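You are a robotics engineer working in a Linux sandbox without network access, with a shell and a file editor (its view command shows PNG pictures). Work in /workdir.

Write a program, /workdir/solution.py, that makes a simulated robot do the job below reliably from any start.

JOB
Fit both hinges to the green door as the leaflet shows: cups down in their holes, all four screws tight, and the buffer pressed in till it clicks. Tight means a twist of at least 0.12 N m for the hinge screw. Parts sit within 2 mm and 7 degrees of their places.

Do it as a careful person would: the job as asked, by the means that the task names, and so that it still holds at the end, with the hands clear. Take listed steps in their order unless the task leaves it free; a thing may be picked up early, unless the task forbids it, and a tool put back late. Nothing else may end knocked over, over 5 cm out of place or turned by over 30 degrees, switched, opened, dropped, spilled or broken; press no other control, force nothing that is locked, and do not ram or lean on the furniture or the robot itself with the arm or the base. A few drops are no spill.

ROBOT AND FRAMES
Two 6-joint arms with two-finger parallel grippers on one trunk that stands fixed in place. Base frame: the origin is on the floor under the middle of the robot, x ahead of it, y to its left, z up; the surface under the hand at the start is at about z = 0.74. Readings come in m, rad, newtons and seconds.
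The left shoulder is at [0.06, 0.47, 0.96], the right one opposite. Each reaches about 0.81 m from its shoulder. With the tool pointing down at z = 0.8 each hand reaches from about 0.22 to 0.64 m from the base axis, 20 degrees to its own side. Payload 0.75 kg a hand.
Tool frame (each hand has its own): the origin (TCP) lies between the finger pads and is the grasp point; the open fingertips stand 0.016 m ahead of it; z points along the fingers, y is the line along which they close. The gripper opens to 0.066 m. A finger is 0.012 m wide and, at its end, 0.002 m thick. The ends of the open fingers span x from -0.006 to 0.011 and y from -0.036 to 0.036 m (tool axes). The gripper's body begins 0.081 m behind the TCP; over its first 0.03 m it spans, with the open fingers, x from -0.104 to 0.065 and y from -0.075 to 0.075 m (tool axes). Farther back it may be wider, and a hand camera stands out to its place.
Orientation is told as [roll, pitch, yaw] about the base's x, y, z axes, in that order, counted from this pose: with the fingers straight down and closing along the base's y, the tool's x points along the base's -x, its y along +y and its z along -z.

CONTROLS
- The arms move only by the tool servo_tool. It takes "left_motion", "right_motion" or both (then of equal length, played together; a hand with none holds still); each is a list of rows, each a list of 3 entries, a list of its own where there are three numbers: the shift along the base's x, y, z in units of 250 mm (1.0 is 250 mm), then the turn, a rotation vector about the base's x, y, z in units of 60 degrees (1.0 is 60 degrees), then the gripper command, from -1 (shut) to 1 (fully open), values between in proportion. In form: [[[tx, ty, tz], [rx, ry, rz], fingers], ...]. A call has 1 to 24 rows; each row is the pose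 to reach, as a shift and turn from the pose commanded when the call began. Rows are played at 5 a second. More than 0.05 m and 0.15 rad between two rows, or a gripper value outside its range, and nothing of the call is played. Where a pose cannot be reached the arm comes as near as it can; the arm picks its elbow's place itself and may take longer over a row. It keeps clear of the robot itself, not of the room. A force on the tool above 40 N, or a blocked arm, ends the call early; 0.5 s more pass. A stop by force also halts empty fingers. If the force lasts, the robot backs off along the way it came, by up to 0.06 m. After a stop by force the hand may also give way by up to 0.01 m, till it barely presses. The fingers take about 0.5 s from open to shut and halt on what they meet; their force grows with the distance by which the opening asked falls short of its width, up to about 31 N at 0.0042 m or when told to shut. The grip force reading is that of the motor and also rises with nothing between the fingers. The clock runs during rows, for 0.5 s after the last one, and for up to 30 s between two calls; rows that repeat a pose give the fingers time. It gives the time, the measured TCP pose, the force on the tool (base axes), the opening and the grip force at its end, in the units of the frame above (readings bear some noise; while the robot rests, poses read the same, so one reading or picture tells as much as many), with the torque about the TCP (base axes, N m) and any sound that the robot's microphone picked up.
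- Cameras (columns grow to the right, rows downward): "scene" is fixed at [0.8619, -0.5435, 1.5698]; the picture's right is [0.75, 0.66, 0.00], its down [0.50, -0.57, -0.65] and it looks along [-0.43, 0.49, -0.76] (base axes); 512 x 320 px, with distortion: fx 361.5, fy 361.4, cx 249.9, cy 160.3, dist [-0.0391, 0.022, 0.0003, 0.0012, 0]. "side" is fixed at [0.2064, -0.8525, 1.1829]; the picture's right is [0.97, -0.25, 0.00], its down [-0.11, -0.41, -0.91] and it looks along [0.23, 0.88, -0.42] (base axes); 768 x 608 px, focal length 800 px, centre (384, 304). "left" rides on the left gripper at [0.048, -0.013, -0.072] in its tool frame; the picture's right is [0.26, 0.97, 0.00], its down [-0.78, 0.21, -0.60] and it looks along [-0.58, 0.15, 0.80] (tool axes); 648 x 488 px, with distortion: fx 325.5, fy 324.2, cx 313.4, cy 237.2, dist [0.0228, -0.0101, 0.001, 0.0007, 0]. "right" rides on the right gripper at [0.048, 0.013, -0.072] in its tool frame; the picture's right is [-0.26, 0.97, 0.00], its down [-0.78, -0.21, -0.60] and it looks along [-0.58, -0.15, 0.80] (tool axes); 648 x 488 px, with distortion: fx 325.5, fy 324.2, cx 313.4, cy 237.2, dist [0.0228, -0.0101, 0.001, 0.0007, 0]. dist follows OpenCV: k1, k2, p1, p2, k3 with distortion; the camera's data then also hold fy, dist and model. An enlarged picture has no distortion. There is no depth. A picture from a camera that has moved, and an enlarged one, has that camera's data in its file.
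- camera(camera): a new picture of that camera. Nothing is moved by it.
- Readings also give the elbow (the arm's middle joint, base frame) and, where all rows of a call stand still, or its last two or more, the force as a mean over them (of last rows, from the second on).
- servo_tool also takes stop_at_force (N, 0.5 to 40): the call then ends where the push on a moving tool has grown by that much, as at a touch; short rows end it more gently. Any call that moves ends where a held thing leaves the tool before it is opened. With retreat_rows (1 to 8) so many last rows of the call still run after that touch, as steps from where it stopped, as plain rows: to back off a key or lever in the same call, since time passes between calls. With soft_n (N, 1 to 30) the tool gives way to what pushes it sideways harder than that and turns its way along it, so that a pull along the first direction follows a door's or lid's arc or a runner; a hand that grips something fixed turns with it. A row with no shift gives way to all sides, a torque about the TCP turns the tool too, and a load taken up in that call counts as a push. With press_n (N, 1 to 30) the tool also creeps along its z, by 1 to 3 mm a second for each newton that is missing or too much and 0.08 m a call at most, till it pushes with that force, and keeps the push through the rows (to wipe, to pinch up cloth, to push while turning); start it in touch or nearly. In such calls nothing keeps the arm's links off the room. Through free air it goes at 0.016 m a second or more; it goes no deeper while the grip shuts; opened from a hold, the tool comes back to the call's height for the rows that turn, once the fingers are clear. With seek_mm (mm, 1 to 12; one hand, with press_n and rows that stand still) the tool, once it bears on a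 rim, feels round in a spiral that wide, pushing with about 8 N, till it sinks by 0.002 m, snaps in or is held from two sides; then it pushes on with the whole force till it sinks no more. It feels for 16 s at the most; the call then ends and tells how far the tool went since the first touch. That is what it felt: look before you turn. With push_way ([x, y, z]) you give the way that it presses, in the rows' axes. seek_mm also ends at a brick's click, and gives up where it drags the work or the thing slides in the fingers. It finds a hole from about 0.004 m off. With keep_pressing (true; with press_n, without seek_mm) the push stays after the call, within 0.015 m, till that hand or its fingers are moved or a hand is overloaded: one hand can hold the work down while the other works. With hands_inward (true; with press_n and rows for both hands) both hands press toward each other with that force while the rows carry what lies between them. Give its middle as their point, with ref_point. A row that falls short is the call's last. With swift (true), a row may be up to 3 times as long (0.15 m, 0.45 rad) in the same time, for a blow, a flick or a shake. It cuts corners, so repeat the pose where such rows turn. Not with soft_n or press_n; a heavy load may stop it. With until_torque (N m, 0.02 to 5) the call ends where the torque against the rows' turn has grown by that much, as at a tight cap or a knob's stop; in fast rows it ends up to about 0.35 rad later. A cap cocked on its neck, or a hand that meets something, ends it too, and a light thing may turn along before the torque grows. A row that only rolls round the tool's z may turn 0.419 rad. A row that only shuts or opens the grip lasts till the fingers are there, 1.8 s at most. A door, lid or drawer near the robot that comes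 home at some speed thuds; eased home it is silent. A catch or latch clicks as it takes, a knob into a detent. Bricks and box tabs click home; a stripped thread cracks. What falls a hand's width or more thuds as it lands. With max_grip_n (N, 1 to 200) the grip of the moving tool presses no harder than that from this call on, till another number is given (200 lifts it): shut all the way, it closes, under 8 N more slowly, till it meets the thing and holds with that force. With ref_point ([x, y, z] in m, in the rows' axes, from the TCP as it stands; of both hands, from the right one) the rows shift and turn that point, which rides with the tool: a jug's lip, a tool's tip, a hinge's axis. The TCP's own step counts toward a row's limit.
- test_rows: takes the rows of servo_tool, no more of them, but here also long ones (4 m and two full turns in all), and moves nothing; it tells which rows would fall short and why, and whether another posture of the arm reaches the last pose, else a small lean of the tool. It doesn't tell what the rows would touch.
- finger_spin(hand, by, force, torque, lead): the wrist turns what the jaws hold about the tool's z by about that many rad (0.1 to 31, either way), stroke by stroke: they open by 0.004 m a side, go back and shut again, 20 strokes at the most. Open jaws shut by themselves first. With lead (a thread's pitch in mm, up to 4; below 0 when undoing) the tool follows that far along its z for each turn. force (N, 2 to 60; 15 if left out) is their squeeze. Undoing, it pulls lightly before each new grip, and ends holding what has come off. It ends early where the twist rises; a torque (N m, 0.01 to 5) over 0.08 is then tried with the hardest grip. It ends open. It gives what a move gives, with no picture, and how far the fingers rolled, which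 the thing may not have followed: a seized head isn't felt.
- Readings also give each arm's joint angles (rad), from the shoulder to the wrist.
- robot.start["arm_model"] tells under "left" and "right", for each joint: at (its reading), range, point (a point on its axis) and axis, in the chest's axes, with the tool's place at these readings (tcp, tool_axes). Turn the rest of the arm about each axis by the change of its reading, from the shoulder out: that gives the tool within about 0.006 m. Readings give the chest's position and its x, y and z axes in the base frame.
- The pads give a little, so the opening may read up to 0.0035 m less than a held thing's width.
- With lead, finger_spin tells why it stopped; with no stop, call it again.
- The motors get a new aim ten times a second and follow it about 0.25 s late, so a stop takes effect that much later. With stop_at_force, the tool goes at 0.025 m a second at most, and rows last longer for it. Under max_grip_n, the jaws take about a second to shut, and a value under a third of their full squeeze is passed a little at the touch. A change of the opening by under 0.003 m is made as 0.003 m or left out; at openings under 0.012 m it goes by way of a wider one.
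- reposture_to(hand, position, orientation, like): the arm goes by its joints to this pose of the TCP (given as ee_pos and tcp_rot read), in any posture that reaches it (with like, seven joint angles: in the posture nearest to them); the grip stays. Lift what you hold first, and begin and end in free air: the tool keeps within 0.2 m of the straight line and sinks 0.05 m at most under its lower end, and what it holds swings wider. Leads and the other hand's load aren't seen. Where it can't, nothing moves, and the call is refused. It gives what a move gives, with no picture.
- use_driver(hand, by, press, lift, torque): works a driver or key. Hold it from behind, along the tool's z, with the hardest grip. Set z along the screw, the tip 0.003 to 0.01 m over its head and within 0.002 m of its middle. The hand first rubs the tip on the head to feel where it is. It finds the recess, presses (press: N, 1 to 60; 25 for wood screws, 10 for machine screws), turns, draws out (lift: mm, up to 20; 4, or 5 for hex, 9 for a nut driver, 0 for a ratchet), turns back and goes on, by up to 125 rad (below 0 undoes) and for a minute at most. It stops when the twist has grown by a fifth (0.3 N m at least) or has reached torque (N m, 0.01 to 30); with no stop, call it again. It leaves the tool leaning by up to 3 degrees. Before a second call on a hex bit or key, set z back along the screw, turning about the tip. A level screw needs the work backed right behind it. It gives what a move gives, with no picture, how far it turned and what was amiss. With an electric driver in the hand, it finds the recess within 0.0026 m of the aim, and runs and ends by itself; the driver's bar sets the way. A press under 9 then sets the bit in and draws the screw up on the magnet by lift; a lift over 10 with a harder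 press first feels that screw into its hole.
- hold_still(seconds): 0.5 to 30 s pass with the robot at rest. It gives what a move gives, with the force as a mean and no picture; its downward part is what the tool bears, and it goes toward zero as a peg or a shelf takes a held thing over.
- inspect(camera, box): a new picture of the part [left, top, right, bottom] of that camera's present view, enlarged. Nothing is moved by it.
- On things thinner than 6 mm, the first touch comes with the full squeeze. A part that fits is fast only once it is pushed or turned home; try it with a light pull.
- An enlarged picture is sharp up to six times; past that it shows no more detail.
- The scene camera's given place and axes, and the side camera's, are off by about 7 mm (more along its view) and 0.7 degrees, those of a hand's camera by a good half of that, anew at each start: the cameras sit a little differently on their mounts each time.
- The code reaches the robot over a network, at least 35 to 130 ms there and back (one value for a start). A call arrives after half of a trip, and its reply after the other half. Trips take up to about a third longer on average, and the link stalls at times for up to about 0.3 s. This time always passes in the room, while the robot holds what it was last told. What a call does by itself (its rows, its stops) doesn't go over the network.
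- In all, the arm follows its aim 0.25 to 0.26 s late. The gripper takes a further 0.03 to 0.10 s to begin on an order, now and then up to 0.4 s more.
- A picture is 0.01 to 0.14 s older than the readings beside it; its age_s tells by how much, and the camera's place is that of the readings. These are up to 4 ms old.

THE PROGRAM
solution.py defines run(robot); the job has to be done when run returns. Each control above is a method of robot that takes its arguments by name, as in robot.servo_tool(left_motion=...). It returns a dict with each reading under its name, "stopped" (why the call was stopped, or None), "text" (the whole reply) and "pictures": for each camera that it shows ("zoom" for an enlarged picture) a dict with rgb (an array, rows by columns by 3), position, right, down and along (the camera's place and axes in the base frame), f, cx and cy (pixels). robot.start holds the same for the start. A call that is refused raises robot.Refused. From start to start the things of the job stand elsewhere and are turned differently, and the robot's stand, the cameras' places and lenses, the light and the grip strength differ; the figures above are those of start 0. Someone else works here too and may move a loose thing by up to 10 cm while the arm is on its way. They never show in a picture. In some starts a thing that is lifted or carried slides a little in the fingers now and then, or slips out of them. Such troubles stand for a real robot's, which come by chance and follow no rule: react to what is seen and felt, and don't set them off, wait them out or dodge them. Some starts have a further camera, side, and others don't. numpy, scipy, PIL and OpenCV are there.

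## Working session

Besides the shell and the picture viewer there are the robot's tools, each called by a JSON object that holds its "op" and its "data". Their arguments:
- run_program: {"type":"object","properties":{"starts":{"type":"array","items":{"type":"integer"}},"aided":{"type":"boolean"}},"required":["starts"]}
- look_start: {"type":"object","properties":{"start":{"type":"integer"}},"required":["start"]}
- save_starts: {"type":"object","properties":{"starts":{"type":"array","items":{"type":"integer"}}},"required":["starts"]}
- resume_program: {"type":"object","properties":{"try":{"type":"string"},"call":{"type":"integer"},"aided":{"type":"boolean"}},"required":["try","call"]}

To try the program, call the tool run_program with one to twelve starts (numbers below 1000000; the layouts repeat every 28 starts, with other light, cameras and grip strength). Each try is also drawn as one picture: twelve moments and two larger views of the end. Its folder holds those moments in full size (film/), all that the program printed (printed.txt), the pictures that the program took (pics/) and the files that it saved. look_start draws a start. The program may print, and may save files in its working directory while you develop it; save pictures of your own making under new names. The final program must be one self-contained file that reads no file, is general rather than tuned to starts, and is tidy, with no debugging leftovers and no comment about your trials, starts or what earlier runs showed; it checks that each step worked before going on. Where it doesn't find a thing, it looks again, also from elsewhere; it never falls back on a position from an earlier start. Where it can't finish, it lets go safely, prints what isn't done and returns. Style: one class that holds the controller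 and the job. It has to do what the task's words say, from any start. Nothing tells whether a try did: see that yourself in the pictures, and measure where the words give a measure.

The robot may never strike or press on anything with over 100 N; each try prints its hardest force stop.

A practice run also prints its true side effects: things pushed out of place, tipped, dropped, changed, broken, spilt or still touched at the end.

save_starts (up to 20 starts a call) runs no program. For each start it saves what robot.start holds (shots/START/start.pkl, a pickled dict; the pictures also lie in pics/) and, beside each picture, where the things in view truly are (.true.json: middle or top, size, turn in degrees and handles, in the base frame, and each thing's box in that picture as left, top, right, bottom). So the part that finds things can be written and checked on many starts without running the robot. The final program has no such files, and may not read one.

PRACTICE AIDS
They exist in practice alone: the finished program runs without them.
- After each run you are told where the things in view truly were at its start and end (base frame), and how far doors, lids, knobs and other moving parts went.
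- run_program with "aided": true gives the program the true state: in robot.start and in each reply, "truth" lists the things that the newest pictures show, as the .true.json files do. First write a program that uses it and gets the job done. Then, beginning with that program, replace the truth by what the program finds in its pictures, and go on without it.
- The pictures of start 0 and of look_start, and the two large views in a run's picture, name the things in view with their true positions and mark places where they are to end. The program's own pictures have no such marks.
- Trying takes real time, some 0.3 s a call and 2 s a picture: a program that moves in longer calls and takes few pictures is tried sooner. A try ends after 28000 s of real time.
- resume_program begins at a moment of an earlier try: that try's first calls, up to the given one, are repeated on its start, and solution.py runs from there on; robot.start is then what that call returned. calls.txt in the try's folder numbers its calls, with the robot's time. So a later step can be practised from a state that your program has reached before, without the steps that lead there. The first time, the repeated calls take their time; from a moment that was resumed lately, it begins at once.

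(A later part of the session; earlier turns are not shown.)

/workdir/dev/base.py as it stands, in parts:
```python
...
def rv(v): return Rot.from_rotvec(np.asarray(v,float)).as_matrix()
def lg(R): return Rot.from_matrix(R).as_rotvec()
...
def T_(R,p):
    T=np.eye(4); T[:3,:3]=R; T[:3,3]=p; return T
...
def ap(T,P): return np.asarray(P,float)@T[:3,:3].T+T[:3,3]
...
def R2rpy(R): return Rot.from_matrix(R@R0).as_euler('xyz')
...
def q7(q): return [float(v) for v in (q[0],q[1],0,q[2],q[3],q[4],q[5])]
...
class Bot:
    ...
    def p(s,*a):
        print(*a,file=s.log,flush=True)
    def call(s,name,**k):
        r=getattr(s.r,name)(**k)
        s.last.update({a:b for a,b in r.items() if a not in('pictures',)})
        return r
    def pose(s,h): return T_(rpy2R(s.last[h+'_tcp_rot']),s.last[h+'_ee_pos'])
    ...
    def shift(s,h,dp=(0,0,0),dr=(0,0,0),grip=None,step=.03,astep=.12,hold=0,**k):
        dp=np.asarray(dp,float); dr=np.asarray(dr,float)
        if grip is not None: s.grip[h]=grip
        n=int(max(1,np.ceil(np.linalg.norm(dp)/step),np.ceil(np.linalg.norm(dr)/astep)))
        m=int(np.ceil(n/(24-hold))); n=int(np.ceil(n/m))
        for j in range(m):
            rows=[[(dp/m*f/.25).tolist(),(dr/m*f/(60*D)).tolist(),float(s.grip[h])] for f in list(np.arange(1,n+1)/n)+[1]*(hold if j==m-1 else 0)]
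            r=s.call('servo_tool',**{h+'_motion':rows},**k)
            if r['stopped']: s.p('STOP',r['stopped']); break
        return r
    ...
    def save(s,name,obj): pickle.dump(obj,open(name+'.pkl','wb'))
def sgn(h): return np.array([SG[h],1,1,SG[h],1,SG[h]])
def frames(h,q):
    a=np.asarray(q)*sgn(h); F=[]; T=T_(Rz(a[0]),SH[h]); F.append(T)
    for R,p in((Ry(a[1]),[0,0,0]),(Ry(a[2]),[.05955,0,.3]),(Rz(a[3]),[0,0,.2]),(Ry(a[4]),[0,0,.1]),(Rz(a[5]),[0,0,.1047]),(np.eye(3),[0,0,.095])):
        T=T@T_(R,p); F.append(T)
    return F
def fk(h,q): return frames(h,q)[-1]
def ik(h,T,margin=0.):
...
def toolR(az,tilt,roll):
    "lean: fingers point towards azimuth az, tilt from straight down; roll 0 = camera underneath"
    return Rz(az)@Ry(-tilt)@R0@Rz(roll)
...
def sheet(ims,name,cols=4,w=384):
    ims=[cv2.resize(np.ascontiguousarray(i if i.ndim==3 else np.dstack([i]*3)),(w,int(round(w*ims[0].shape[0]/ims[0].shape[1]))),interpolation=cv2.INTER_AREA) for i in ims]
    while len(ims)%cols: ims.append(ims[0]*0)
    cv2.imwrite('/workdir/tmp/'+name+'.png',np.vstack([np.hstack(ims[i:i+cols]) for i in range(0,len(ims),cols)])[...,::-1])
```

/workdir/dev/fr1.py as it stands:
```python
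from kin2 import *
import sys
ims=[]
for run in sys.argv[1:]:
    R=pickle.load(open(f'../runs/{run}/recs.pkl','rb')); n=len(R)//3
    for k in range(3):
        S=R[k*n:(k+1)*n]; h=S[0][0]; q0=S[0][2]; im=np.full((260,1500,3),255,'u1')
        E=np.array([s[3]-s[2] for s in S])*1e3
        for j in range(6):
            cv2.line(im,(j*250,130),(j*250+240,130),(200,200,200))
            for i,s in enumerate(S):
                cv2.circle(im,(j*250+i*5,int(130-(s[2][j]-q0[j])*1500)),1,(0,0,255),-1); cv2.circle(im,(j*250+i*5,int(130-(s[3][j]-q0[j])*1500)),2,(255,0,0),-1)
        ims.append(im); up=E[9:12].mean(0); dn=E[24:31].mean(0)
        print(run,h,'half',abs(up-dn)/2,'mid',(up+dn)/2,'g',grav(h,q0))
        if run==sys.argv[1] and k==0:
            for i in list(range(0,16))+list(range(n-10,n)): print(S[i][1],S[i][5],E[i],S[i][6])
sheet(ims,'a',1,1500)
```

{"op": "run_program", "data": {"starts": [0,9], "aided": true}}

```text
start 0: the program ran to its end; ended at 179 s after 147 calls; force stops 0; side effects: none; picture: runs/008_start0/film.png
truly, at the start (base frame, m): concealed hinge middle [0.722, 0.323, 0.783], turned 64.0 degrees; concealed hinge middle [0.426, 0.445, 0.763], turned 63.0 degrees; hinge screw middle [0.438, -0.378, 0.744], turned 162.0 degrees; hinge screw middle [0.389, -0.262, 0.744], turned -49.0 degrees; hinge screw middle [0.386, -0.18, 0.744], turned -137.0 degrees; hinge screw middle [0.6, -0.245, 0.744], turned -126.0 degrees; door buffer middle [0.464, -0.42, 0.748], turned 9.0 degrees; screw block middle [0.495, -0.3, 0.749], turned -90.0 degrees; electric cross screwdriver middle [0.733, -0.274, 0.899], turned -83.0 degrees; way bar (green end pushed in: it drives in; red: o middle [0.729, -0.274, 0.848],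 slid to 0.005 (shut -0.005, open 0.005); cross screwdriver middle [0.745, -0.357, 0.841], turned -83.0 degrees; wall unit door middle [0.555, 0.0, 0.749], turned -90.0 degrees; electric cross screwdriver shaft middle [0.734, -0.274, 0.795], turned to -0.0 degrees (shut 0.0, open 360.0); tool block middle [0.74, -0.316, 0.775], turned -83.0 degrees
truly, at the end (base frame, m): concealed hinge middle [0.722, 0.323, 0.783], turned 64.0 degrees; concealed hinge middle [0.426, 0.445, 0.763], turned 63.0 degrees; hinge screw middle [0.438, -0.378, 0.744], turned 162.0 degrees; hinge screw middle [0.389, -0.262, 0.744], turned -49.0 degrees; hinge screw middle [0.386, -0.18, 0.744], turned -137.0 degrees; hinge screw middle [0.6, -0.245, 0.744], turned -126.0 degrees; door buffer middle [0.464, -0.42, 0.748], turned 9.0 degrees; electric cross screwdriver middle [0.733, -0.274, 0.899], turned -83.0 degrees; way bar (green end pushed in: it drives in; red: o middle [0.729, -0.274, 0.848], slid to 0.005 (shut -0.005, open 0.005); electric cross screwdriver shaft middle [0.734, -0.274, 0.795], turned to -0.0 degrees (shut 0.0, open 360.0); cross screwdriver middle [0.745, -0.357, 0.841], turned -83.0 degrees; hinge block middle [0.565, 0.31, 0.749], turned -90.0 degrees; wall unit door middle [0.555, 0.0, 0.749], turned -90.0 degrees; tool block middle [0.74, -0.316, 0.775], turned -83.0 degrees; screw block middle [0.495, -0.3, 0.749], turned -90.0 degrees; leaflet middle [0.876, 0.122, 0.873], turned -92.0 degrees
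truly, parts that move: way bar (green end pushed in: it drives in; red: o slides from -5 (shut) to 5 (open) mm: 5 at the start, 5 to 5 on the way, 5 at the end; electric cross screwdriver shaft turns from 0 (shut) to 360 (open) degrees: -0 at the start, -0 to -0 on the way, -0 at the end

start 9: the program ran to its end; ended at 175 s after 147 calls; force stops 0; side effects: none; picture: runs/008_start9/film.png
truly, at the start (base frame, m): concealed hinge middle [0.367, 0.286, 0.783], turned 100.0 degrees; concealed hinge middle [0.511, 0.436, 0.783], turned 157.0 degrees; hinge screw middle [0.469, -0.432, 0.744], turned 95.0 degrees; hinge screw middle [0.402, -0.437, 0.744], turned -177.0 degrees; hinge screw middle [0.335, -0.115, 0.744], turned 168.0 degrees; hinge screw middle [0.513, -0.386, 0.744], turned -54.0 degrees; door buffer middle [0.421, -0.222, 0.748], turned 171.0 degrees; screw block middle [0.445, -0.3, 0.749], turned -90.0 degrees; electric cross screwdriver middle [0.675, -0.316, 0.899], turned -84.0 degrees; way bar (green end pushed in: it drives in; red: o middle [0.67, -0.316, 0.848], slid to 0.005 (shut -0.005, open 0.005); wall unit door middle [0.505, 0.0, 0.749], turned -90.0 degrees; cross screwdriver middle [0.684, -0.399, 0.841], turned -84.0 degrees; electric cross screwdriver shaft middle [0.676, -0.316, 0.795], turned to -0.0 degrees (shut 0.0, open 360.0); tool block middle [0.68, -0.358, 0.775], turned -84.0 degrees
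truly, at the end (base frame, m): concealed hinge middle [0.367, 0.286, 0.783], turned 100.0 degrees; concealed hinge middle [0.511, 0.436, 0.783], turned 157.0 degrees; hinge screw middle [0.469, -0.432, 0.744], turned 95.0 degrees; hinge screw middle [0.402, -0.437, 0.744], turned -177.0 degrees; hinge screw middle [0.335, -0.115, 0.744], turned 168.0 degrees; hinge screw middle [0.513, -0.386, 0.744], turned -54.0 degrees; door buffer middle [0.421, -0.222, 0.748], turned 171.0 degrees; electric cross screwdriver middle [0.675, -0.316, 0.899], turned -84.0 degrees; way bar (green end pushed in: it drives in; red: o middle [0.67, -0.316, 0.848], slid to 0.005 (shut -0.005, open 0.005); hinge block middle [0.515, 0.31, 0.749], turned -90.0 degrees; electric cross screwdriver shaft middle [0.676, -0.316, 0.795], turned to -0.0 degrees (shut 0.0, open 360.0); cross screwdriver middle [0.684, -0.399, 0.841], turned -84.0 degrees; tool block middle [0.68, -0.358, 0.775], turned -84.0 degrees; wall unit door middle [0.505, 0.0, 0.749], turned -90.0 degrees; screw block middle [0.445, -0.3, 0.749], turned -90.0 degrees; leaflet middle [0.845, 0.07, 0.873], turned -88.0 degrees
truly, parts that move: way bar (green end pushed in: it drives in; red: o slides from -5 (shut) to 5 (open) mm: 5 at the start, 5 to 5 on the way, 5 at the end; electric cross screwdriver shaft turns from 0 (shut) to 360 (open) degrees: -0 at the start, -0 to -0 on the way, -0 at the end
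```

```bash
cd /workdir/dev; python3 fr1.py 008_start0 008_start9 | tail -n +3
```

```text
008_start0 right half [ 4.57 10.61  7.59  2.36  3.93  5.86] mid [ 1.39 15.82 11.13 -0.64 -2.92  1.68] g [ 0.    5.55  3.15  0.01  0.09 -0.  ]
rep 1.3 [-5.18  6.14 -2.89  2.    9.15 -0.18] [0.2, 0.7, 1.6]
wait 2.1 [-5.18  6.14 -0.89  2.    7.15 -0.18] [0.8, 0.6, 1.8]
wait 3.0 [-5.18  6.14 -0.89  2.    7.15 -0.18] [0.3, -1.2, 0.7]
wait 3.8 [-5.18  8.14 -0.89  2.    7.15 -1.18] [-0.8, -1.1, 2.0]
stair 4.8 [-3.18  5.34  3.91 -5.    1.15 -6.18] [0.5, -0.1, 1.5]
stair 5.8 [-4.18  2.54  6.71 -2.   -4.85 -9.18] [-0.4, -0.7, 1.1]
stair 6.7 [-4.18  2.74  9.51 -3.   -0.85 -8.18] [-1.4, -0.2, 0.4]
stair 7.7 [ -7.18   5.94  12.31  -1.    -2.85 -12.18] [-1.2, -1.2, 0.3]
stair 8.7 [-4.18  8.14 15.11 -3.   -1.85 -1.18] [-3.0, -1.1, -0.4]
stair 9.7 [-2.18  7.34 15.91 -4.   -2.85 -2.18] [-3.3, -1.0, -0.9]
stair 10.7 [-5.18  5.54 18.71  0.   -5.85 -7.18] [-2.9, -1.5, 0.4]
stair 11.7 [ -2.18   2.74  21.51  -5.   -11.85  -3.18] [-1.5, -1.4, -0.6]
stair 12.7 [ -2.18   2.74  21.51  -5.   -11.85  -3.18] [-1.9, -1.0, 0.0]
stair 13.7 [ -2.18   2.74  19.51  -5.   -11.85  -3.18] [-1.9, -1.5, 0.5]
stair 14.7 [ -2.18   2.74  19.51  -5.   -11.85  -3.18] [-1.9, -0.5, -0.2]
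stair 15.6 [ 1.82  7.54 16.71  0.   -5.85  3.82] [-1.7, -0.8, -0.1]
big 40.0 [-4.18 -2.86 25.11 -5.   -2.85 -9.18] [-3.0, -2.5, 0.1]
big 41.1 [ 3.82 27.14 -4.89  9.   10.15  3.82] [3.7, 1.8, -0.4]
wait 41.9 [ 3.82 25.14 -4.89  7.   10.15  3.82] [2.4, 1.4, -0.7]
wait 43.5 [ 3.82 25.14 -4.89  7.   10.15  3.82] [2.7, 2.6, -0.4]
wait 48.9 [ 1.82 24.14 -2.89  7.    9.15  1.82] [2.2, 2.1, -0.3]
big 50.3 [ 1.82 25.14 -0.89  5.    2.15  3.82] [3.7, 2.5, 0.5]
big 51.5 [-3.18  8.14 11.11 -7.   -1.85 -8.18] [-2.6, -1.2, -1.1]
wait 52.3 [-3.18 10.14 11.11 -5.    0.15 -7.18] [-2.1, -1.0, -0.1]
wait 53.9 [-3.18 10.14 11.11 -5.    0.15 -7.18] [-3.1, -0.5, 0.2]
wait 59.3 [-3.18 10.14  8.11 -3.    0.15 -7.18] [-1.2, -0.6, -0.5]
008_start0 right half [ 3.43 13.8   6.59  5.1   2.24  0.5 ] mid [-1.12 20.97 10.89 -0.08  4.05 -1.4 ] g [0.   7.2  3.97 0.1  0.55 0.06]
008_start0 left half [6.69 8.13 9.25 2.14 1.83 7.9 ] mid [-0.82 10.75  9.14  0.14 -0.77 -3.61] g [-0.    3.53  3.26 -0.01  0.09 -0.  ]
008_start9 right half [ 6.38 11.61  7.92  4.07  0.86  4.52] mid [-0.13 17.82  6.46 -0.93  4.01 -0.99] g [ 0.    5.55  3.15  0.01  0.09 -0.  ]
008_start9 right half [ 4.43 14.01  8.4   2.38  3.98  2.9 ] mid [-0.12 22.18 10.41  1.21  2.46 -0.67] g [0.   7.2  3.97 0.1  0.55 0.06]
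008_start9 left half [5.93 7.28 7.25 1.02 3.74 6.76] mid [ 1.08 12.89  9.14 -0.31  0.46  0.25] g [-0.    3.53  3.26 -0.01  0.09 -0.  ]
```

View /workdir/tmp/a.png

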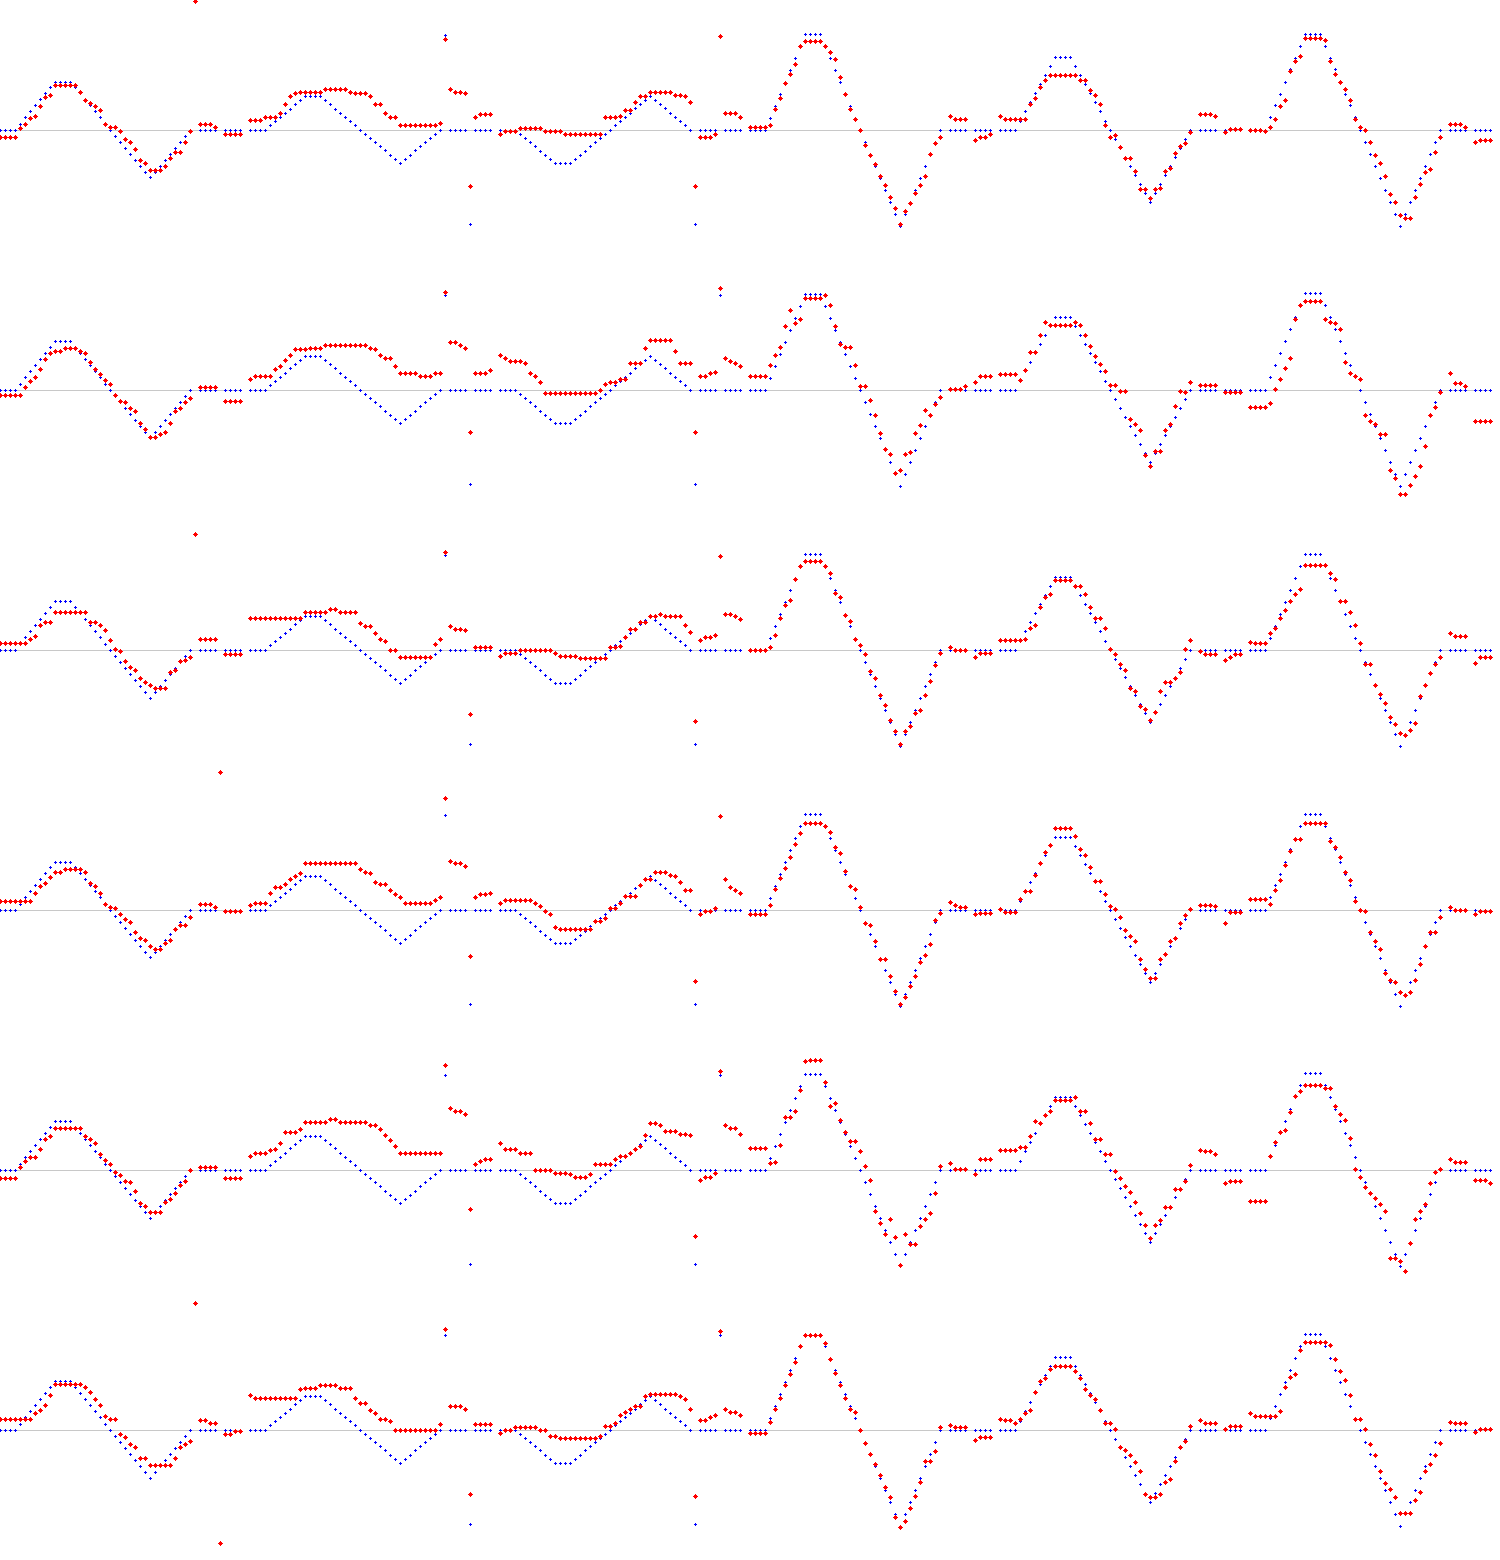

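```bash
cd /workdir
cat > dev/arm.py <<'E'
from base import *
TC={'left':T_(rv([-0.5439,-0.4187,1.2643]),[.04828,-.01277,-.07266]),'right':T_(rv([-0.4485,-0.5827,1.7593]),[.04824,.01277,-.07203])}
def axes(h,F): return np.array([F[0][:3,2],F[1][:3,1],F[2][:3,1],F[3][:3,2],F[4][:3,1],F[5][:3,2]])*sgn(h)[:,None]
def jac(h,q,pt=(0,0,0)):
    F=frames(h,q); a=axes(h,F); p=ap(F[-1],pt); return np.vstack([np.cross(a,p-np.array([f[:3,3] for f in F[:6]])).T,a.T])
def grav(h,q,load=0):
    F=frames(h,q); a=axes(h,F); com=[ap(F[1],[.02,0,.2]),ap(F[2],[0,0,.1]),ap(F[3],[0,0,.05]),ap(F[4],[0,0,.05]),ap(F[5],[-.015,0,0.0]),F[6][:3,3]]; m=[.8,.32,.41,.12,.6,load]
    return np.array([sum(np.cross(c-F[j][:3,3],[0,0,-9.81*mm])@a[j] for k,(c,mm) in enumerate(zip(com,m)) if k+1>=j) for j in range(6)])
def near(h,T,q,it=6):
    q=np.array(q,float)
    for _ in range(it):
        C=fk(h,q); e=np.r_[T[:3,3]-C[:3,3],lg(T[:3,:3]@C[:3,:3].T)]; J=jac(h,q); q+=np.linalg.solve(J.T@J+1e-6*np.eye(6),J.T@e)
    return q
COMP=np.array([0,3.05,2.8,5,5,0])*1e-3
class Arm:
    def __init__(s,bot,h):
        s.b=bot; s.h=h; s.dq=np.zeros(6); s.mount=np.eye(4); s.load=0.; s.grip=1.; s.cmd=fk(h,s.q()-s.sag(s.q()))
    def q(s):
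        q=s.b.q(s.h); T=s.b.pose(s.h); C=fk(s.h,q); J=jac(s.h,q); W=np.array([1e4]*3+[2e3]*3)
        e=np.r_[T[:3,3]-C[:3,3],lg(T[:3,:3]@C[:3,:3].T)]*W; J=J*W[:,None]
        return q+np.linalg.solve(J.T@J+np.eye(6)/.0006**2,J.T@e)
    def sag(s,q): return grav(s.h,q,s.load)*COMP
    def band(s,q):
        g=abs(grav(s.h,q,s.load)); return np.array([5,2+1.6*g[1],2.5+1.6*g[2],3,3,4])*1e-3
    def play(s,cs,**k):
        "cs: commanded joint vectors, one a row"
        r=None
        for i in range(0,len(cs),24):
            X=[fk(s.h,c) for c in cs[i:i+24]]
            rows=[[((x[:3,3]-s.cmd[:3,3])/.25).tolist(),(lg(x[:3,:3]@s.cmd[:3,:3].T)/(60*D)).tolist(),float(s.grip)] for x in X]
            r=s.b.call('servo_tool',**{s.h+'_motion':rows},**k); s.cmd=X[-1]
            if r['stopped']: s.b.p('STOP',r['stopped']); q=s.q(); s.cmd=fk(s.h,q-s.sag(q)); break
        return r
    def repost(s,q):
        T=fk(s.h,q-s.sag(q)); r=s.b.call('reposture_to',hand=s.h,position=T[:3,3].tolist(),orientation=R2rpy(T[:3,:3]).tolist(),like=q7(q)); s.cmd=T; return r
E
cat > dev/exp.py <<'E'
from arm import *
np.set_printoptions(linewidth=200,suppress=True,precision=2)
def run(robot):
    b=Bot(robot); A=Arm(b,'right'); h='right'; rng=np.random.default_rng(0); recs=[]
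    for T in (T_(toolR(.3,0,0),[.47,-.25,.9]),T_(toolR(.5,.9,1.),[.6,-.15,1.05])):
        q0=[q for q in ik(h,T) if q[4]>0][0]; A.repost(q0)
        for mode in('dither','dither2','sign'):
          for i in range(6):
            X=T.copy(); X[:3,3]+=rng.uniform(-.003,.003,3); qs=near(h,X,q0); errs=[]
            for it in range(5 if mode=='sign' else 3):
                q=A.q()
                if mode=='sign':
                    qs=q.copy(); 
                    J=jac(h,q); qs[:3]+=np.linalg.solve(J[:3,:3],X[:3,3]-fk(h,q)[:3,3])
                    e=qs-q; sg=np.sign(e)*(abs(e)>.0004); c=qs-A.sag(qs); B=A.band(qs)*sg
                    A.play([c+B,c+B,c+B,c])
                else:
                    if it==0: bias=np.zeros(6)
                    else: bias+=(qs-q)*(1 if it==1 else .6)
                    c=qs-A.sag(qs)+bias; B=A.band(qs)
                    if mode=='dither': A.play([c+B*a*(-1)**k for k,a in enumerate(np.linspace(2,.3,14))]+[c])
                    else: A.play([c+B*a*(-1)**(k//2) for k,a in enumerate(np.linspace(1.6,.4,20))]+[c])
                errs.append((b.pose(h)-X)[:3,3]*1e3); recs.append((mode,qs,q,A.q(),c))
            b.p(mode,' '.join(str(np.round(e,1)) for e in errs))
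    b.save('recs',recs)
E
```

```text
(no output)
```

{"op": "run_program", "data": {"starts": [9], "aided": true}}

```text
start 9: the program crashed; ended at 195 s after 69 calls; force stops 0; side effects: none; picture: runs/009_start9/film.png
truly, at the start (base frame, m): concealed hinge middle [0.367, 0.286, 0.783], turned 100.0 degrees; concealed hinge middle [0.511, 0.436, 0.783], turned 157.0 degrees; hinge screw middle [0.469, -0.432, 0.744], turned 95.0 degrees; hinge screw middle [0.402, -0.437, 0.744], turned -177.0 degrees; hinge screw middle [0.335, -0.115, 0.744], turned 168.0 degrees; hinge screw middle [0.513, -0.386, 0.744], turned -54.0 degrees; door buffer middle [0.421, -0.222, 0.748], turned 171.0 degrees; screw block middle [0.445, -0.3, 0.749], turned -90.0 degrees; electric cross screwdriver middle [0.675, -0.316, 0.899], turned -84.0 degrees; way bar (green end pushed in: it drives in; red: o middle [0.67, -0.316, 0.848], slid to 0.005 (shut -0.005, open 0.005); wall unit door middle [0.505, 0.0, 0.749], turned -90.0 degrees; cross screwdriver middle [0.684, -0.399, 0.841], turned -84.0 degrees; electric cross screwdriver shaft middle [0.676, -0.316, 0.795], turned to -0.0 degrees (shut 0.0, open 360.0); tool block middle [0.68, -0.358, 0.775], turned -84.0 degrees
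truly, at the end (base frame, m): concealed hinge middle [0.367, 0.286, 0.783], turned 100.0 degrees; concealed hinge middle [0.511, 0.436, 0.783], turned 157.0 degrees; hinge screw middle [0.469, -0.432, 0.744], turned 95.0 degrees; hinge screw middle [0.402, -0.437, 0.744], turned -177.0 degrees; hinge screw middle [0.335, -0.115, 0.744], turned 168.0 degrees; hinge screw middle [0.513, -0.386, 0.744], turned -54.0 degrees; door buffer middle [0.421, -0.222, 0.748], turned 171.0 degrees; electric cross screwdriver middle [0.675, -0.316, 0.899], turned -84.0 degrees; way bar (green end pushed in: it drives in; red: o middle [0.67, -0.316, 0.848], slid to 0.005 (shut -0.005, open 0.005); electric cross screwdriver shaft middle [0.676, -0.316, 0.795], turned to -0.0 degrees (shut 0.0, open 360.0); cross screwdriver middle [0.684, -0.399, 0.841], turned -84.0 degrees; tool block middle [0.68, -0.358, 0.775], turned -84.0 degrees; wall unit door middle [0.505, 0.0, 0.749], turned -90.0 degrees; screw block middle [0.445, -0.3, 0.749], turned -90.0 degrees; leaflet middle [0.845, 0.07, 0.873], turned -88.0 degrees
truly, parts that move: way bar (green end pushed in: it drives in; red: o slides from -5 (shut) to 5 (open) mm: 5 at the start, 5 to 5 on the way, 5 at the end; electric cross screwdriver shaft turns from 0 (shut) to 360 (open) degrees: -0 at the start, -0 to -0 on the way, -0 at the end
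Traceback (most recent call last):
  File "<string>", line 21, in run
  File "/workdir/dev/arm.py", line 31, in play
    r=s.b.call('servo_tool',**{s.h+'_motion':rows},**k); s.cmd=X[-1]
  File "/workdir/dev/base.py", line 49, in call
    r=getattr(s.r,name)(**k)
Refused: row 2 steps farther than a row can; nothing moved
```

```bash
cd /workdir; cat runs/009_start9/log.txt
```

```text
dither [-0.3 -0.6 -0.3] [2.9 1.1 2.3] [-3.   0.6 -1.7]
dither [-1.1 -0.9 -1.9] [3.1 1.6 3.7] [-1.6 -0.4  0.2]
dither [-0.  0.  0.] [-0.  -0.2  1.2] [1.5 0.9 1.1]
dither [-1.3 -0.3  1.2] [ 0.7 -0.5 -1.8] [ 0.6  1.7 -0.2]
dither [ 1.2 -1.1 -0.5] [0.3 1.6 3.4] [ 0.4  0.4 -0.4]
dither [ 2.2 -0.2  0.2] [-1.5  0.4 -0.3] [-0.7 -0.2 -0.7]
dither2 [-0.7 -1.4 -1.1] [2.1 0.9 0.6] [-1.1  0.5  1.5]
dither2 [-0.6 -0.5  0.4] [ 0.5 -0.  -2.2] [1.7 1.1 0.7]
dither2 [ 0.5 -0.5  2. ] [-0.6  1.1 -1.4] [-0.2  0.3 -0.5]
dither2 [-0.2 -0.1  2.2] [ 0.1  0.7 -0.9] [-1.3 -0.5 -2.6]
dither2 [0.5 0.2 0.7] [ 0.3  0.8 -1.7] [-0.7 -0.5  1.3]
dither2 [1.2 0.9 0.1] [-1.5 -0.5  0. ] [ 0.4  0.7 -0.3]
sign [-0.   1.1 -0.4] [-0.3  0.6  0.1] [-0.4  0.6  0.1] [ 0.2 -1.2  0.1] [-0.1  0.9  0.4]
sign [-1.7 -1.   0.2] [-1.3 -1.   0.1] [-2.2  0.1  0.1] [-0.8  0.3  0.3] [-1.3  0.1 -0.1]
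sign [-0.5  0.8  0.3] [-0.4  0.5  0.3] [-0.6  0.6  0.3] [0.2 1.3 0.9] [-0.9  1.2  1.2]
sign [0.4 0.9 0.4] [-0.2 -1.6  0.6] [-1.8 -0.1 -0.3] [1.4 1.3 0.6] [ 1.6 -1.3  0.6]
sign [-0.3 -0.9  0.5] [-0.3  1.   0.6] [-1.1 -0.7 -0.8] [-0.4 -0.6 -0.7] [ 0.7 -0.5 -0. ]
sign [-0.6  0.6  0.2] [ 0.5  1.5 -0.3] [-0.  -0.4 -0.1] [-0.4  0.9 -0.6] [ 0.5 -1.5  0.9]
```

```bash
cd /workdir; cat > dev/exp.py <<'E'
from arm import *
np.set_printoptions(linewidth=200,suppress=True,precision=2)
def run(robot):
    b=Bot(robot); A=Arm(b,'right'); h='right'; rng=np.random.default_rng(0); recs=[]
    for T in (T_(toolR(.3,0,0),[.47,-.25,.9]),):
        q0=[q for q in ik(h,T) if q[4]>0][0]; A.repost(q0)
        for n in(1,2,4):
          for i in range(70):
            q=A.q(); a=rng.uniform(0,2.2,6)*A.band(q)*np.where(rng.random(6)<.5-20*(q-q0),1,-1)
            if i%2: a[3:]=0
            c=q-A.sag(q); A.play([c+a]*n+[c]); recs.append((n,a,q,A.q(),b.q(h),b.last['right_wrist_force']))
    b.save('recs',recs)
E
cat > dev/plot.py <<'E'
from base import *
def panel(series,xr,yr,w=250,h=250,title=''):
    im=np.full((h,w,3),255,'u1'); X=lambda x:int((x-xr[0])/(xr[1]-xr[0])*w); Y=lambda y:int(h-(y-yr[0])/(yr[1]-yr[0])*h)
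    cv2.line(im,(X(0),0),(X(0),h),(200,200,200)); cv2.line(im,(0,Y(0)),(w,Y(0)),(200,200,200)); cv2.rectangle(im,(0,0),(w-1,h-1),(0,0,0))
    for (xs,ys),c in zip(series,[(255,0,0),(0,0,255),(0,160,0),(200,0,200)]):
        for x,y in zip(xs,ys): cv2.circle(im,(X(x),Y(y)),2,c,-1)
    cv2.putText(im,title,(4,14),0,.4,(0,0,0)); return im
E
```

```text
(no output)
```

{"op": "run_program", "data": {"starts": [9], "aided": true}}

```text
start 9: the program ran to its end; ended at 263 s after 211 calls; force stops 0; side effects: none; picture: runs/010_start9/film.png
truly, at the start (base frame, m): concealed hinge middle [0.367, 0.286, 0.783], turned 100.0 degrees; concealed hinge middle [0.511, 0.436, 0.783], turned 157.0 degrees; hinge screw middle [0.469, -0.432, 0.744], turned 95.0 degrees; hinge screw middle [0.402, -0.437, 0.744], turned -177.0 degrees; hinge screw middle [0.335, -0.115, 0.744], turned 168.0 degrees; hinge screw middle [0.513, -0.386, 0.744], turned -54.0 degrees; door buffer middle [0.421, -0.222, 0.748], turned 171.0 degrees; screw block middle [0.445, -0.3, 0.749], turned -90.0 degrees; electric cross screwdriver middle [0.675, -0.316, 0.899], turned -84.0 degrees; way bar (green end pushed in: it drives in; red: o middle [0.67, -0.316, 0.848], slid to 0.005 (shut -0.005, open 0.005); wall unit door middle [0.505, 0.0, 0.749], turned -90.0 degrees; cross screwdriver middle [0.684, -0.399, 0.841], turned -84.0 degrees; electric cross screwdriver shaft middle [0.676, -0.316, 0.795], turned to -0.0 degrees (shut 0.0, open 360.0); tool block middle [0.68, -0.358, 0.775], turned -84.0 degrees
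truly, at the end (base frame, m): concealed hinge middle [0.367, 0.286, 0.783], turned 100.0 degrees; concealed hinge middle [0.511, 0.436, 0.783], turned 157.0 degrees; hinge screw middle [0.469, -0.432, 0.744], turned 95.0 degrees; hinge screw middle [0.402, -0.437, 0.744], turned -177.0 degrees; hinge screw middle [0.335, -0.115, 0.744], turned 168.0 degrees; hinge screw middle [0.513, -0.386, 0.744], turned -54.0 degrees; door buffer middle [0.421, -0.222, 0.748], turned 171.0 degrees; screw block middle [0.445, -0.3, 0.749], turned -90.0 degrees; electric cross screwdriver middle [0.675, -0.316, 0.899], turned -84.0 degrees; way bar (green end pushed in: it drives in; red: o middle [0.67, -0.316, 0.848], slid to 0.005 (shut -0.005, open 0.005); electric cross screwdriver shaft middle [0.676, -0.316, 0.795], turned to -0.0 degrees (shut 0.0, open 360.0); cross screwdriver middle [0.684, -0.399, 0.841], turned -84.0 degrees; tool block middle [0.68, -0.358, 0.775], turned -84.0 degrees; wall unit door middle [0.505, 0.0, 0.749], turned -90.0 degrees
truly, parts that move: way bar (green end pushed in: it drives in; red: o slides from -5 (shut) to 5 (open) mm: 5 at the start, 5 to 5 on the way, 5 at the end; electric cross screwdriver shaft turns from 0 (shut) to 360 (open) degrees: -0 at the start, -0 to -0 on the way, -0 at the end
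```

```bash
cd /workdir/dev; python3 -c "
from plot import *
R=pickle.load(open('../runs/010_start9/recs.pkl','rb')); ims=[]
for n in(1,2,4):
    S=[r for r in R if r[0]==n]; a=np.array([r[1] for r in S])*1e3; d=np.array([r[3]-r[2] for r in S])*1e3
    for j in range(6):
        m=[12,28,18,9,9,10][j]; ims.append(panel([(a[::2,j],d[::2,j]),(a[1::2,j],d[1::2,j])],(-m,m),(-12,12),title=f'n{n} j{j} x+-{m} y+-12'))
sheet(ims,'a',6,250)"
```

```text
(no output)
```

View /workdir/tmp/a.png

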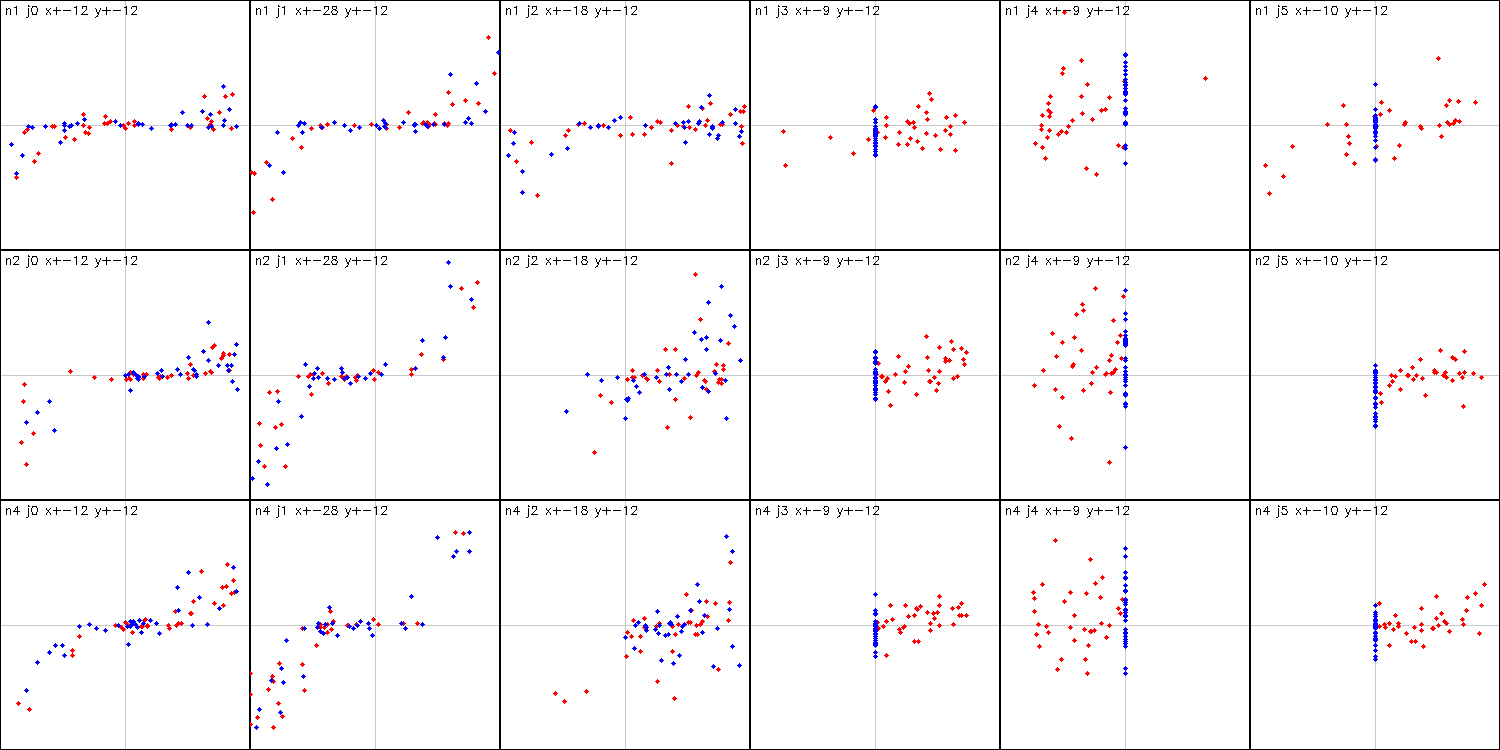

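```bash
cd /workdir/dev; python3 -c "
from arm import *
np.set_printoptions(linewidth=200,suppress=True,precision=2)
R=pickle.load(open('../runs/010_start9/recs.pkl','rb')); ims=[]
for n in(1,2,4):
    S=[r for r in R if r[0]==n]; a=np.array([r[1] for r in S])*1e3; d=np.array([r[3]-r[2] for r in S])*1e3
    for j in (3,4,5):
        X=np.c_[a,d[:,:3],np.ones(len(a))]; c=np.linalg.lstsq(X,d[:,j],rcond=None)[0]; print(n,j,c,d[:,j].std().round(2),(d[:,j]-X@c).std().round(2))
S=R[70:100]
for r in S: print(r[1]*1e3,(r[3]-r[2])*1e3,(fk('right',r[3])-fk('right',r[2]))[:3,3]*1e3,(r[3]-r[4])*1e3)
"
```

```text
1 3 [ 0.02 -0.02  0.01  0.18 -0.03  0.02 -0.4   0.09  0.01 -1.  ] 1.32 1.13
1 4 [ 0.1   0.08  0.16 -0.25  0.19  0.04 -0.32 -0.4  -0.95  0.9 ] 2.94 2.16
1 5 [-0.03  0.   -0.03 -0.02  0.1   0.36  0.58  0.03  0.04 -0.02] 1.9 1.34
2 3 [ 0.02  0.03  0.02  0.28  0.09 -0.01 -0.1  -0.03  0.   -0.28] 1.37 1.22
2 4 [-0.19  0.14  0.22  0.17  0.43 -0.07  0.21 -0.22 -0.82  1.44] 3.33 2.1
2 5 [-0.13  0.03 -0.04  0.09  0.02  0.25  0.38 -0.13  0.09 -0.54] 1.62 1.24
4 3 [-0.01  0.03 -0.01  0.33 -0.11 -0.09  0.02 -0.05 -0.06 -0.32] 1.33 1.09
4 4 [-0.06  0.04  0.25 -0.1   0.23  0.06  0.1  -0.1  -0.75 -0.31] 2.8 2.14
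4 5 [-0.15  0.03 -0.02 -0.06  0.02  0.25  0.31 -0.1  -0.09  0.15] 1.3 1.03
[-5.27 15.29  5.02  3.01 -0.3   7.12] [ 0.35  1.46 -0.63 -1.83  3.79  2.3 ] [-0.46 -0.48 -0.41] [ 0.09 -0.86 -0.65  0.08 -0.01  0.44]
[-8.44  9.1  14.65  0.    0.    0.  ] [-3.59  0.6  -4.14 -0.24  8.09 -0.57] [ 0.37 -1.7   0.98] [ 0.5  -0.26 -0.79 -0.16 -0.92 -0.13]
[-9.75 24.59  9.4   4.66 -2.98  7.05] [-2.58 18.68 -4.1   0.29  6.2  -2.99] [-0.33 -1.43 -7.16] [-1.08 -0.58  0.11  0.13  0.27  0.89]
[  9.84 -24.14   9.07   0.     0.     0.  ] [  0.93 -10.49   0.07  -0.33  -0.62  -4.04] [0.39 0.61 4.66] [-0.15 -0.06  0.18 -0.2  -0.35 -0.15]
[  4.03 -23.55   8.62   0.56  -2.96   2.56] [-0.22 -1.7  -0.33 -0.19 -1.5  -0.05] [0.48 0.1  0.82] [-0.37 -0.76 -0.15  0.61  0.16 -0.2 ]
[10.35 15.39 15.74  0.    0.    0.  ] [-0.61  1.7   4.65  2.27  3.41 -3.08] [-1.96 -0.85 -1.95] [-0.98 -0.06 -0.5  -0.12 -0.43  0.72]
[10.    8.27  7.31  3.74 -2.34  4.02] [ 0.44  0.06  2.49  1.7   0.25 -1.99] [-0.94  0.1  -0.69] [-0.54 -0.   -0.01 -0.42 -0.19  0.73]
[ 1.02 -6.76 13.68  0.    0.    0.  ] [ 0.02 -0.37  3.29 -0.82  3.27 -0.03] [-1.34 -0.88 -0.62] [-0.52 -0.37  0.28  0.76  0.09  0.7 ]
[ 1.79  8.19 11.56  4.66 -4.49  6.76] [ 0.06  0.53 -0.58  2.67  3.08  0.17] [-0.67  0.26 -0.04] [-0.46  0.16 -0.3  -0.58 -0.83  0.88]
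[ 6.89 -2.15 13.08  0.    0.    0.  ] [-0.19 -0.36  0.11 -1.31  3.79 -0.69] [-0.52 -0.66  0.23] [-0.65 -0.2  -0.19  0.12 -0.04  0.19]
[  8.16 -14.81  13.92   3.73  -0.81   5.65] [ 0.38 -0.11 -0.83  3.65  5.27  0.19] [-1.11  0.4   0.36] [-0.26 -0.31 -0.02  0.77 -0.76  0.38]
[ 6.13 21.51 12.08  0.    0.    0.  ] [ 1.64  7.22  6.92 -1.27 -0.41  0.4 ] [-2.28 -0.65 -4.96] [ 0.38 -0.08 -0.11  0.5  -1.18  0.78]
[ 3.2  22.04  4.64  0.49 -4.51  7.03] [-0.29  6.51  0.48 -0.15 -2.12 -0.2 ] [-0.01 -0.18 -3.04] [ 0.1  -0.57  0.37  0.35  0.71  0.58]
[  0.86 -10.72   2.78   0.     0.     0.  ] [ 0.21 -0.36  0.08  1.06 -0.06 -0.01] [-0.13  0.27  0.13] [0.31 0.07 0.45 0.41 0.64 0.57]
[ 0.54 -7.45  1.12  0.27 -3.65  1.62] [ 0.24 -0.12 -0.27  1.15  3.6  -0.12] [-0.7  -0.    0.22] [ 0.55 -0.06  0.18 -0.44  0.24  0.45]
[ 7.98 15.75  1.19  0.    0.    0.  ] [ 5.04  3.61 -0.52  0.17 -1.88 -0.41] [-0.73  2.15 -1.51] [-0.41  0.56 -0.34 -0.27  0.36  1.04]
[ -9.65 -14.12   6.38   1.69  -2.03   4.94] [-0.94 -1.86  0.07  1.82  0.69  0.26] [-0.03 -0.08  0.81] [ 0.65  0.69 -0.27 -0.45 -0.95  0.3 ]
[  7.53 -16.53  11.15   0.     0.     0.  ] [ 2.23 -4.02 -1.23  0.49  3.4  -4.94] [-0.56  0.92  2.17] [-0.12 -0.33  0.5   0.04 -0.55  0.36]
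[-2.92 26.32 -1.89  5.08 -0.13  2.08] [-0.21 12.21 -2.67  1.58  7.53  0.42] [-1.33 -0.48 -4.46] [-0.33 -0.12 -0.16 -0.38 -0.02  0.78]
[ -9.44 -12.83   2.12   0.     0.     0.  ] [-4.52  0.63 -1.66 -2.33  3.53 -3.7 ] [ 0.91 -2.28  0.27] [ 0.15  0.51  0.17 -0.71 -0.49  0.09]
[ 6.6  -4.15  6.14  5.67 -3.09  2.96] [-0.06 -0.55 -5.04  2.48  6.77  0.69] [-0.03  0.49  1.7 ] [ 0.09 -0.04  0.13 -0.23 -0.72  0.78]
[  3.14 -21.56   0.3    0.     0.     0.  ] [ 0.12 -2.5  -2.44 -2.23 -0.23 -0.78] [0.99 0.09 1.71] [ 0.21  0.46 -0.3  -0.46 -0.95 -0.  ]
[-8.81 -6.85  1.03  3.97 -0.97  0.46] [-5.64 -0.46  0.48 -0.63  1.83 -1.78] [ 0.74 -2.54  0.14] [-0.43  0.    0.18 -1.09 -0.12  0.21]
[  1.88 -13.88   6.02   0.     0.     0.  ] [-0.19 -0.31  0.03  1.64  3.52 -1.22] [-0.72 -0.11  0.23] [-0.62 -0.31  0.21  0.55 -0.6   0.99]
[-1.31 22.94  5.81  4.57 -6.52  6.18] [-0.42  8.89  2.48 -0.79 -1.    1.67] [-0.78 -0.79 -4.53] [-1.04  0.58  0.69 -0.24  0.4   0.66]
[ 0.38 -3.75 13.95  0.    0.    0.  ] [ 0.07 -0.13  8.5   1.62 -3.01 -2.12] [-1.91 -0.59 -2.15] [-0.97  0.45  0.18 -0.62 -0.61  0.54]
[  6.02 -10.39  10.12   0.11  -1.09   4.75] [ 0.14 -0.82  9.69  0.07 -8.36  0.27] [-1.15 -0.5  -2.31] [-0.84 -0.37 -0.13 -0.55 -0.97  0.81]
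[  9.97 -19.7   -3.44   0.     0.     0.  ] [ 0.41 -6.69 -0.52  0.06  0.02 -2.81] [0.43 0.44 3.03] [-0.42 -0.06  0.35 -0.48 -0.95  0.  ]
[10.04 -4.29 -4.35  4.27 -4.94  0.44] [ 1.95 -0.24 -7.47 -0.25  1.8  -1.8 ] [1.35 1.6  2.01] [-0.47 -0.3  -0.12 -0.74 -0.15  1.2 ]
[ -6.78 -26.21  -1.03   0.     0.     0.  ] [-5.33 -8.26 -0.22 -0.63  1.55 -1.22] [ 1.3  -2.08  3.71] [ 0.2  -0.56 -0.35  0.63 -0.6  -0.02]
```

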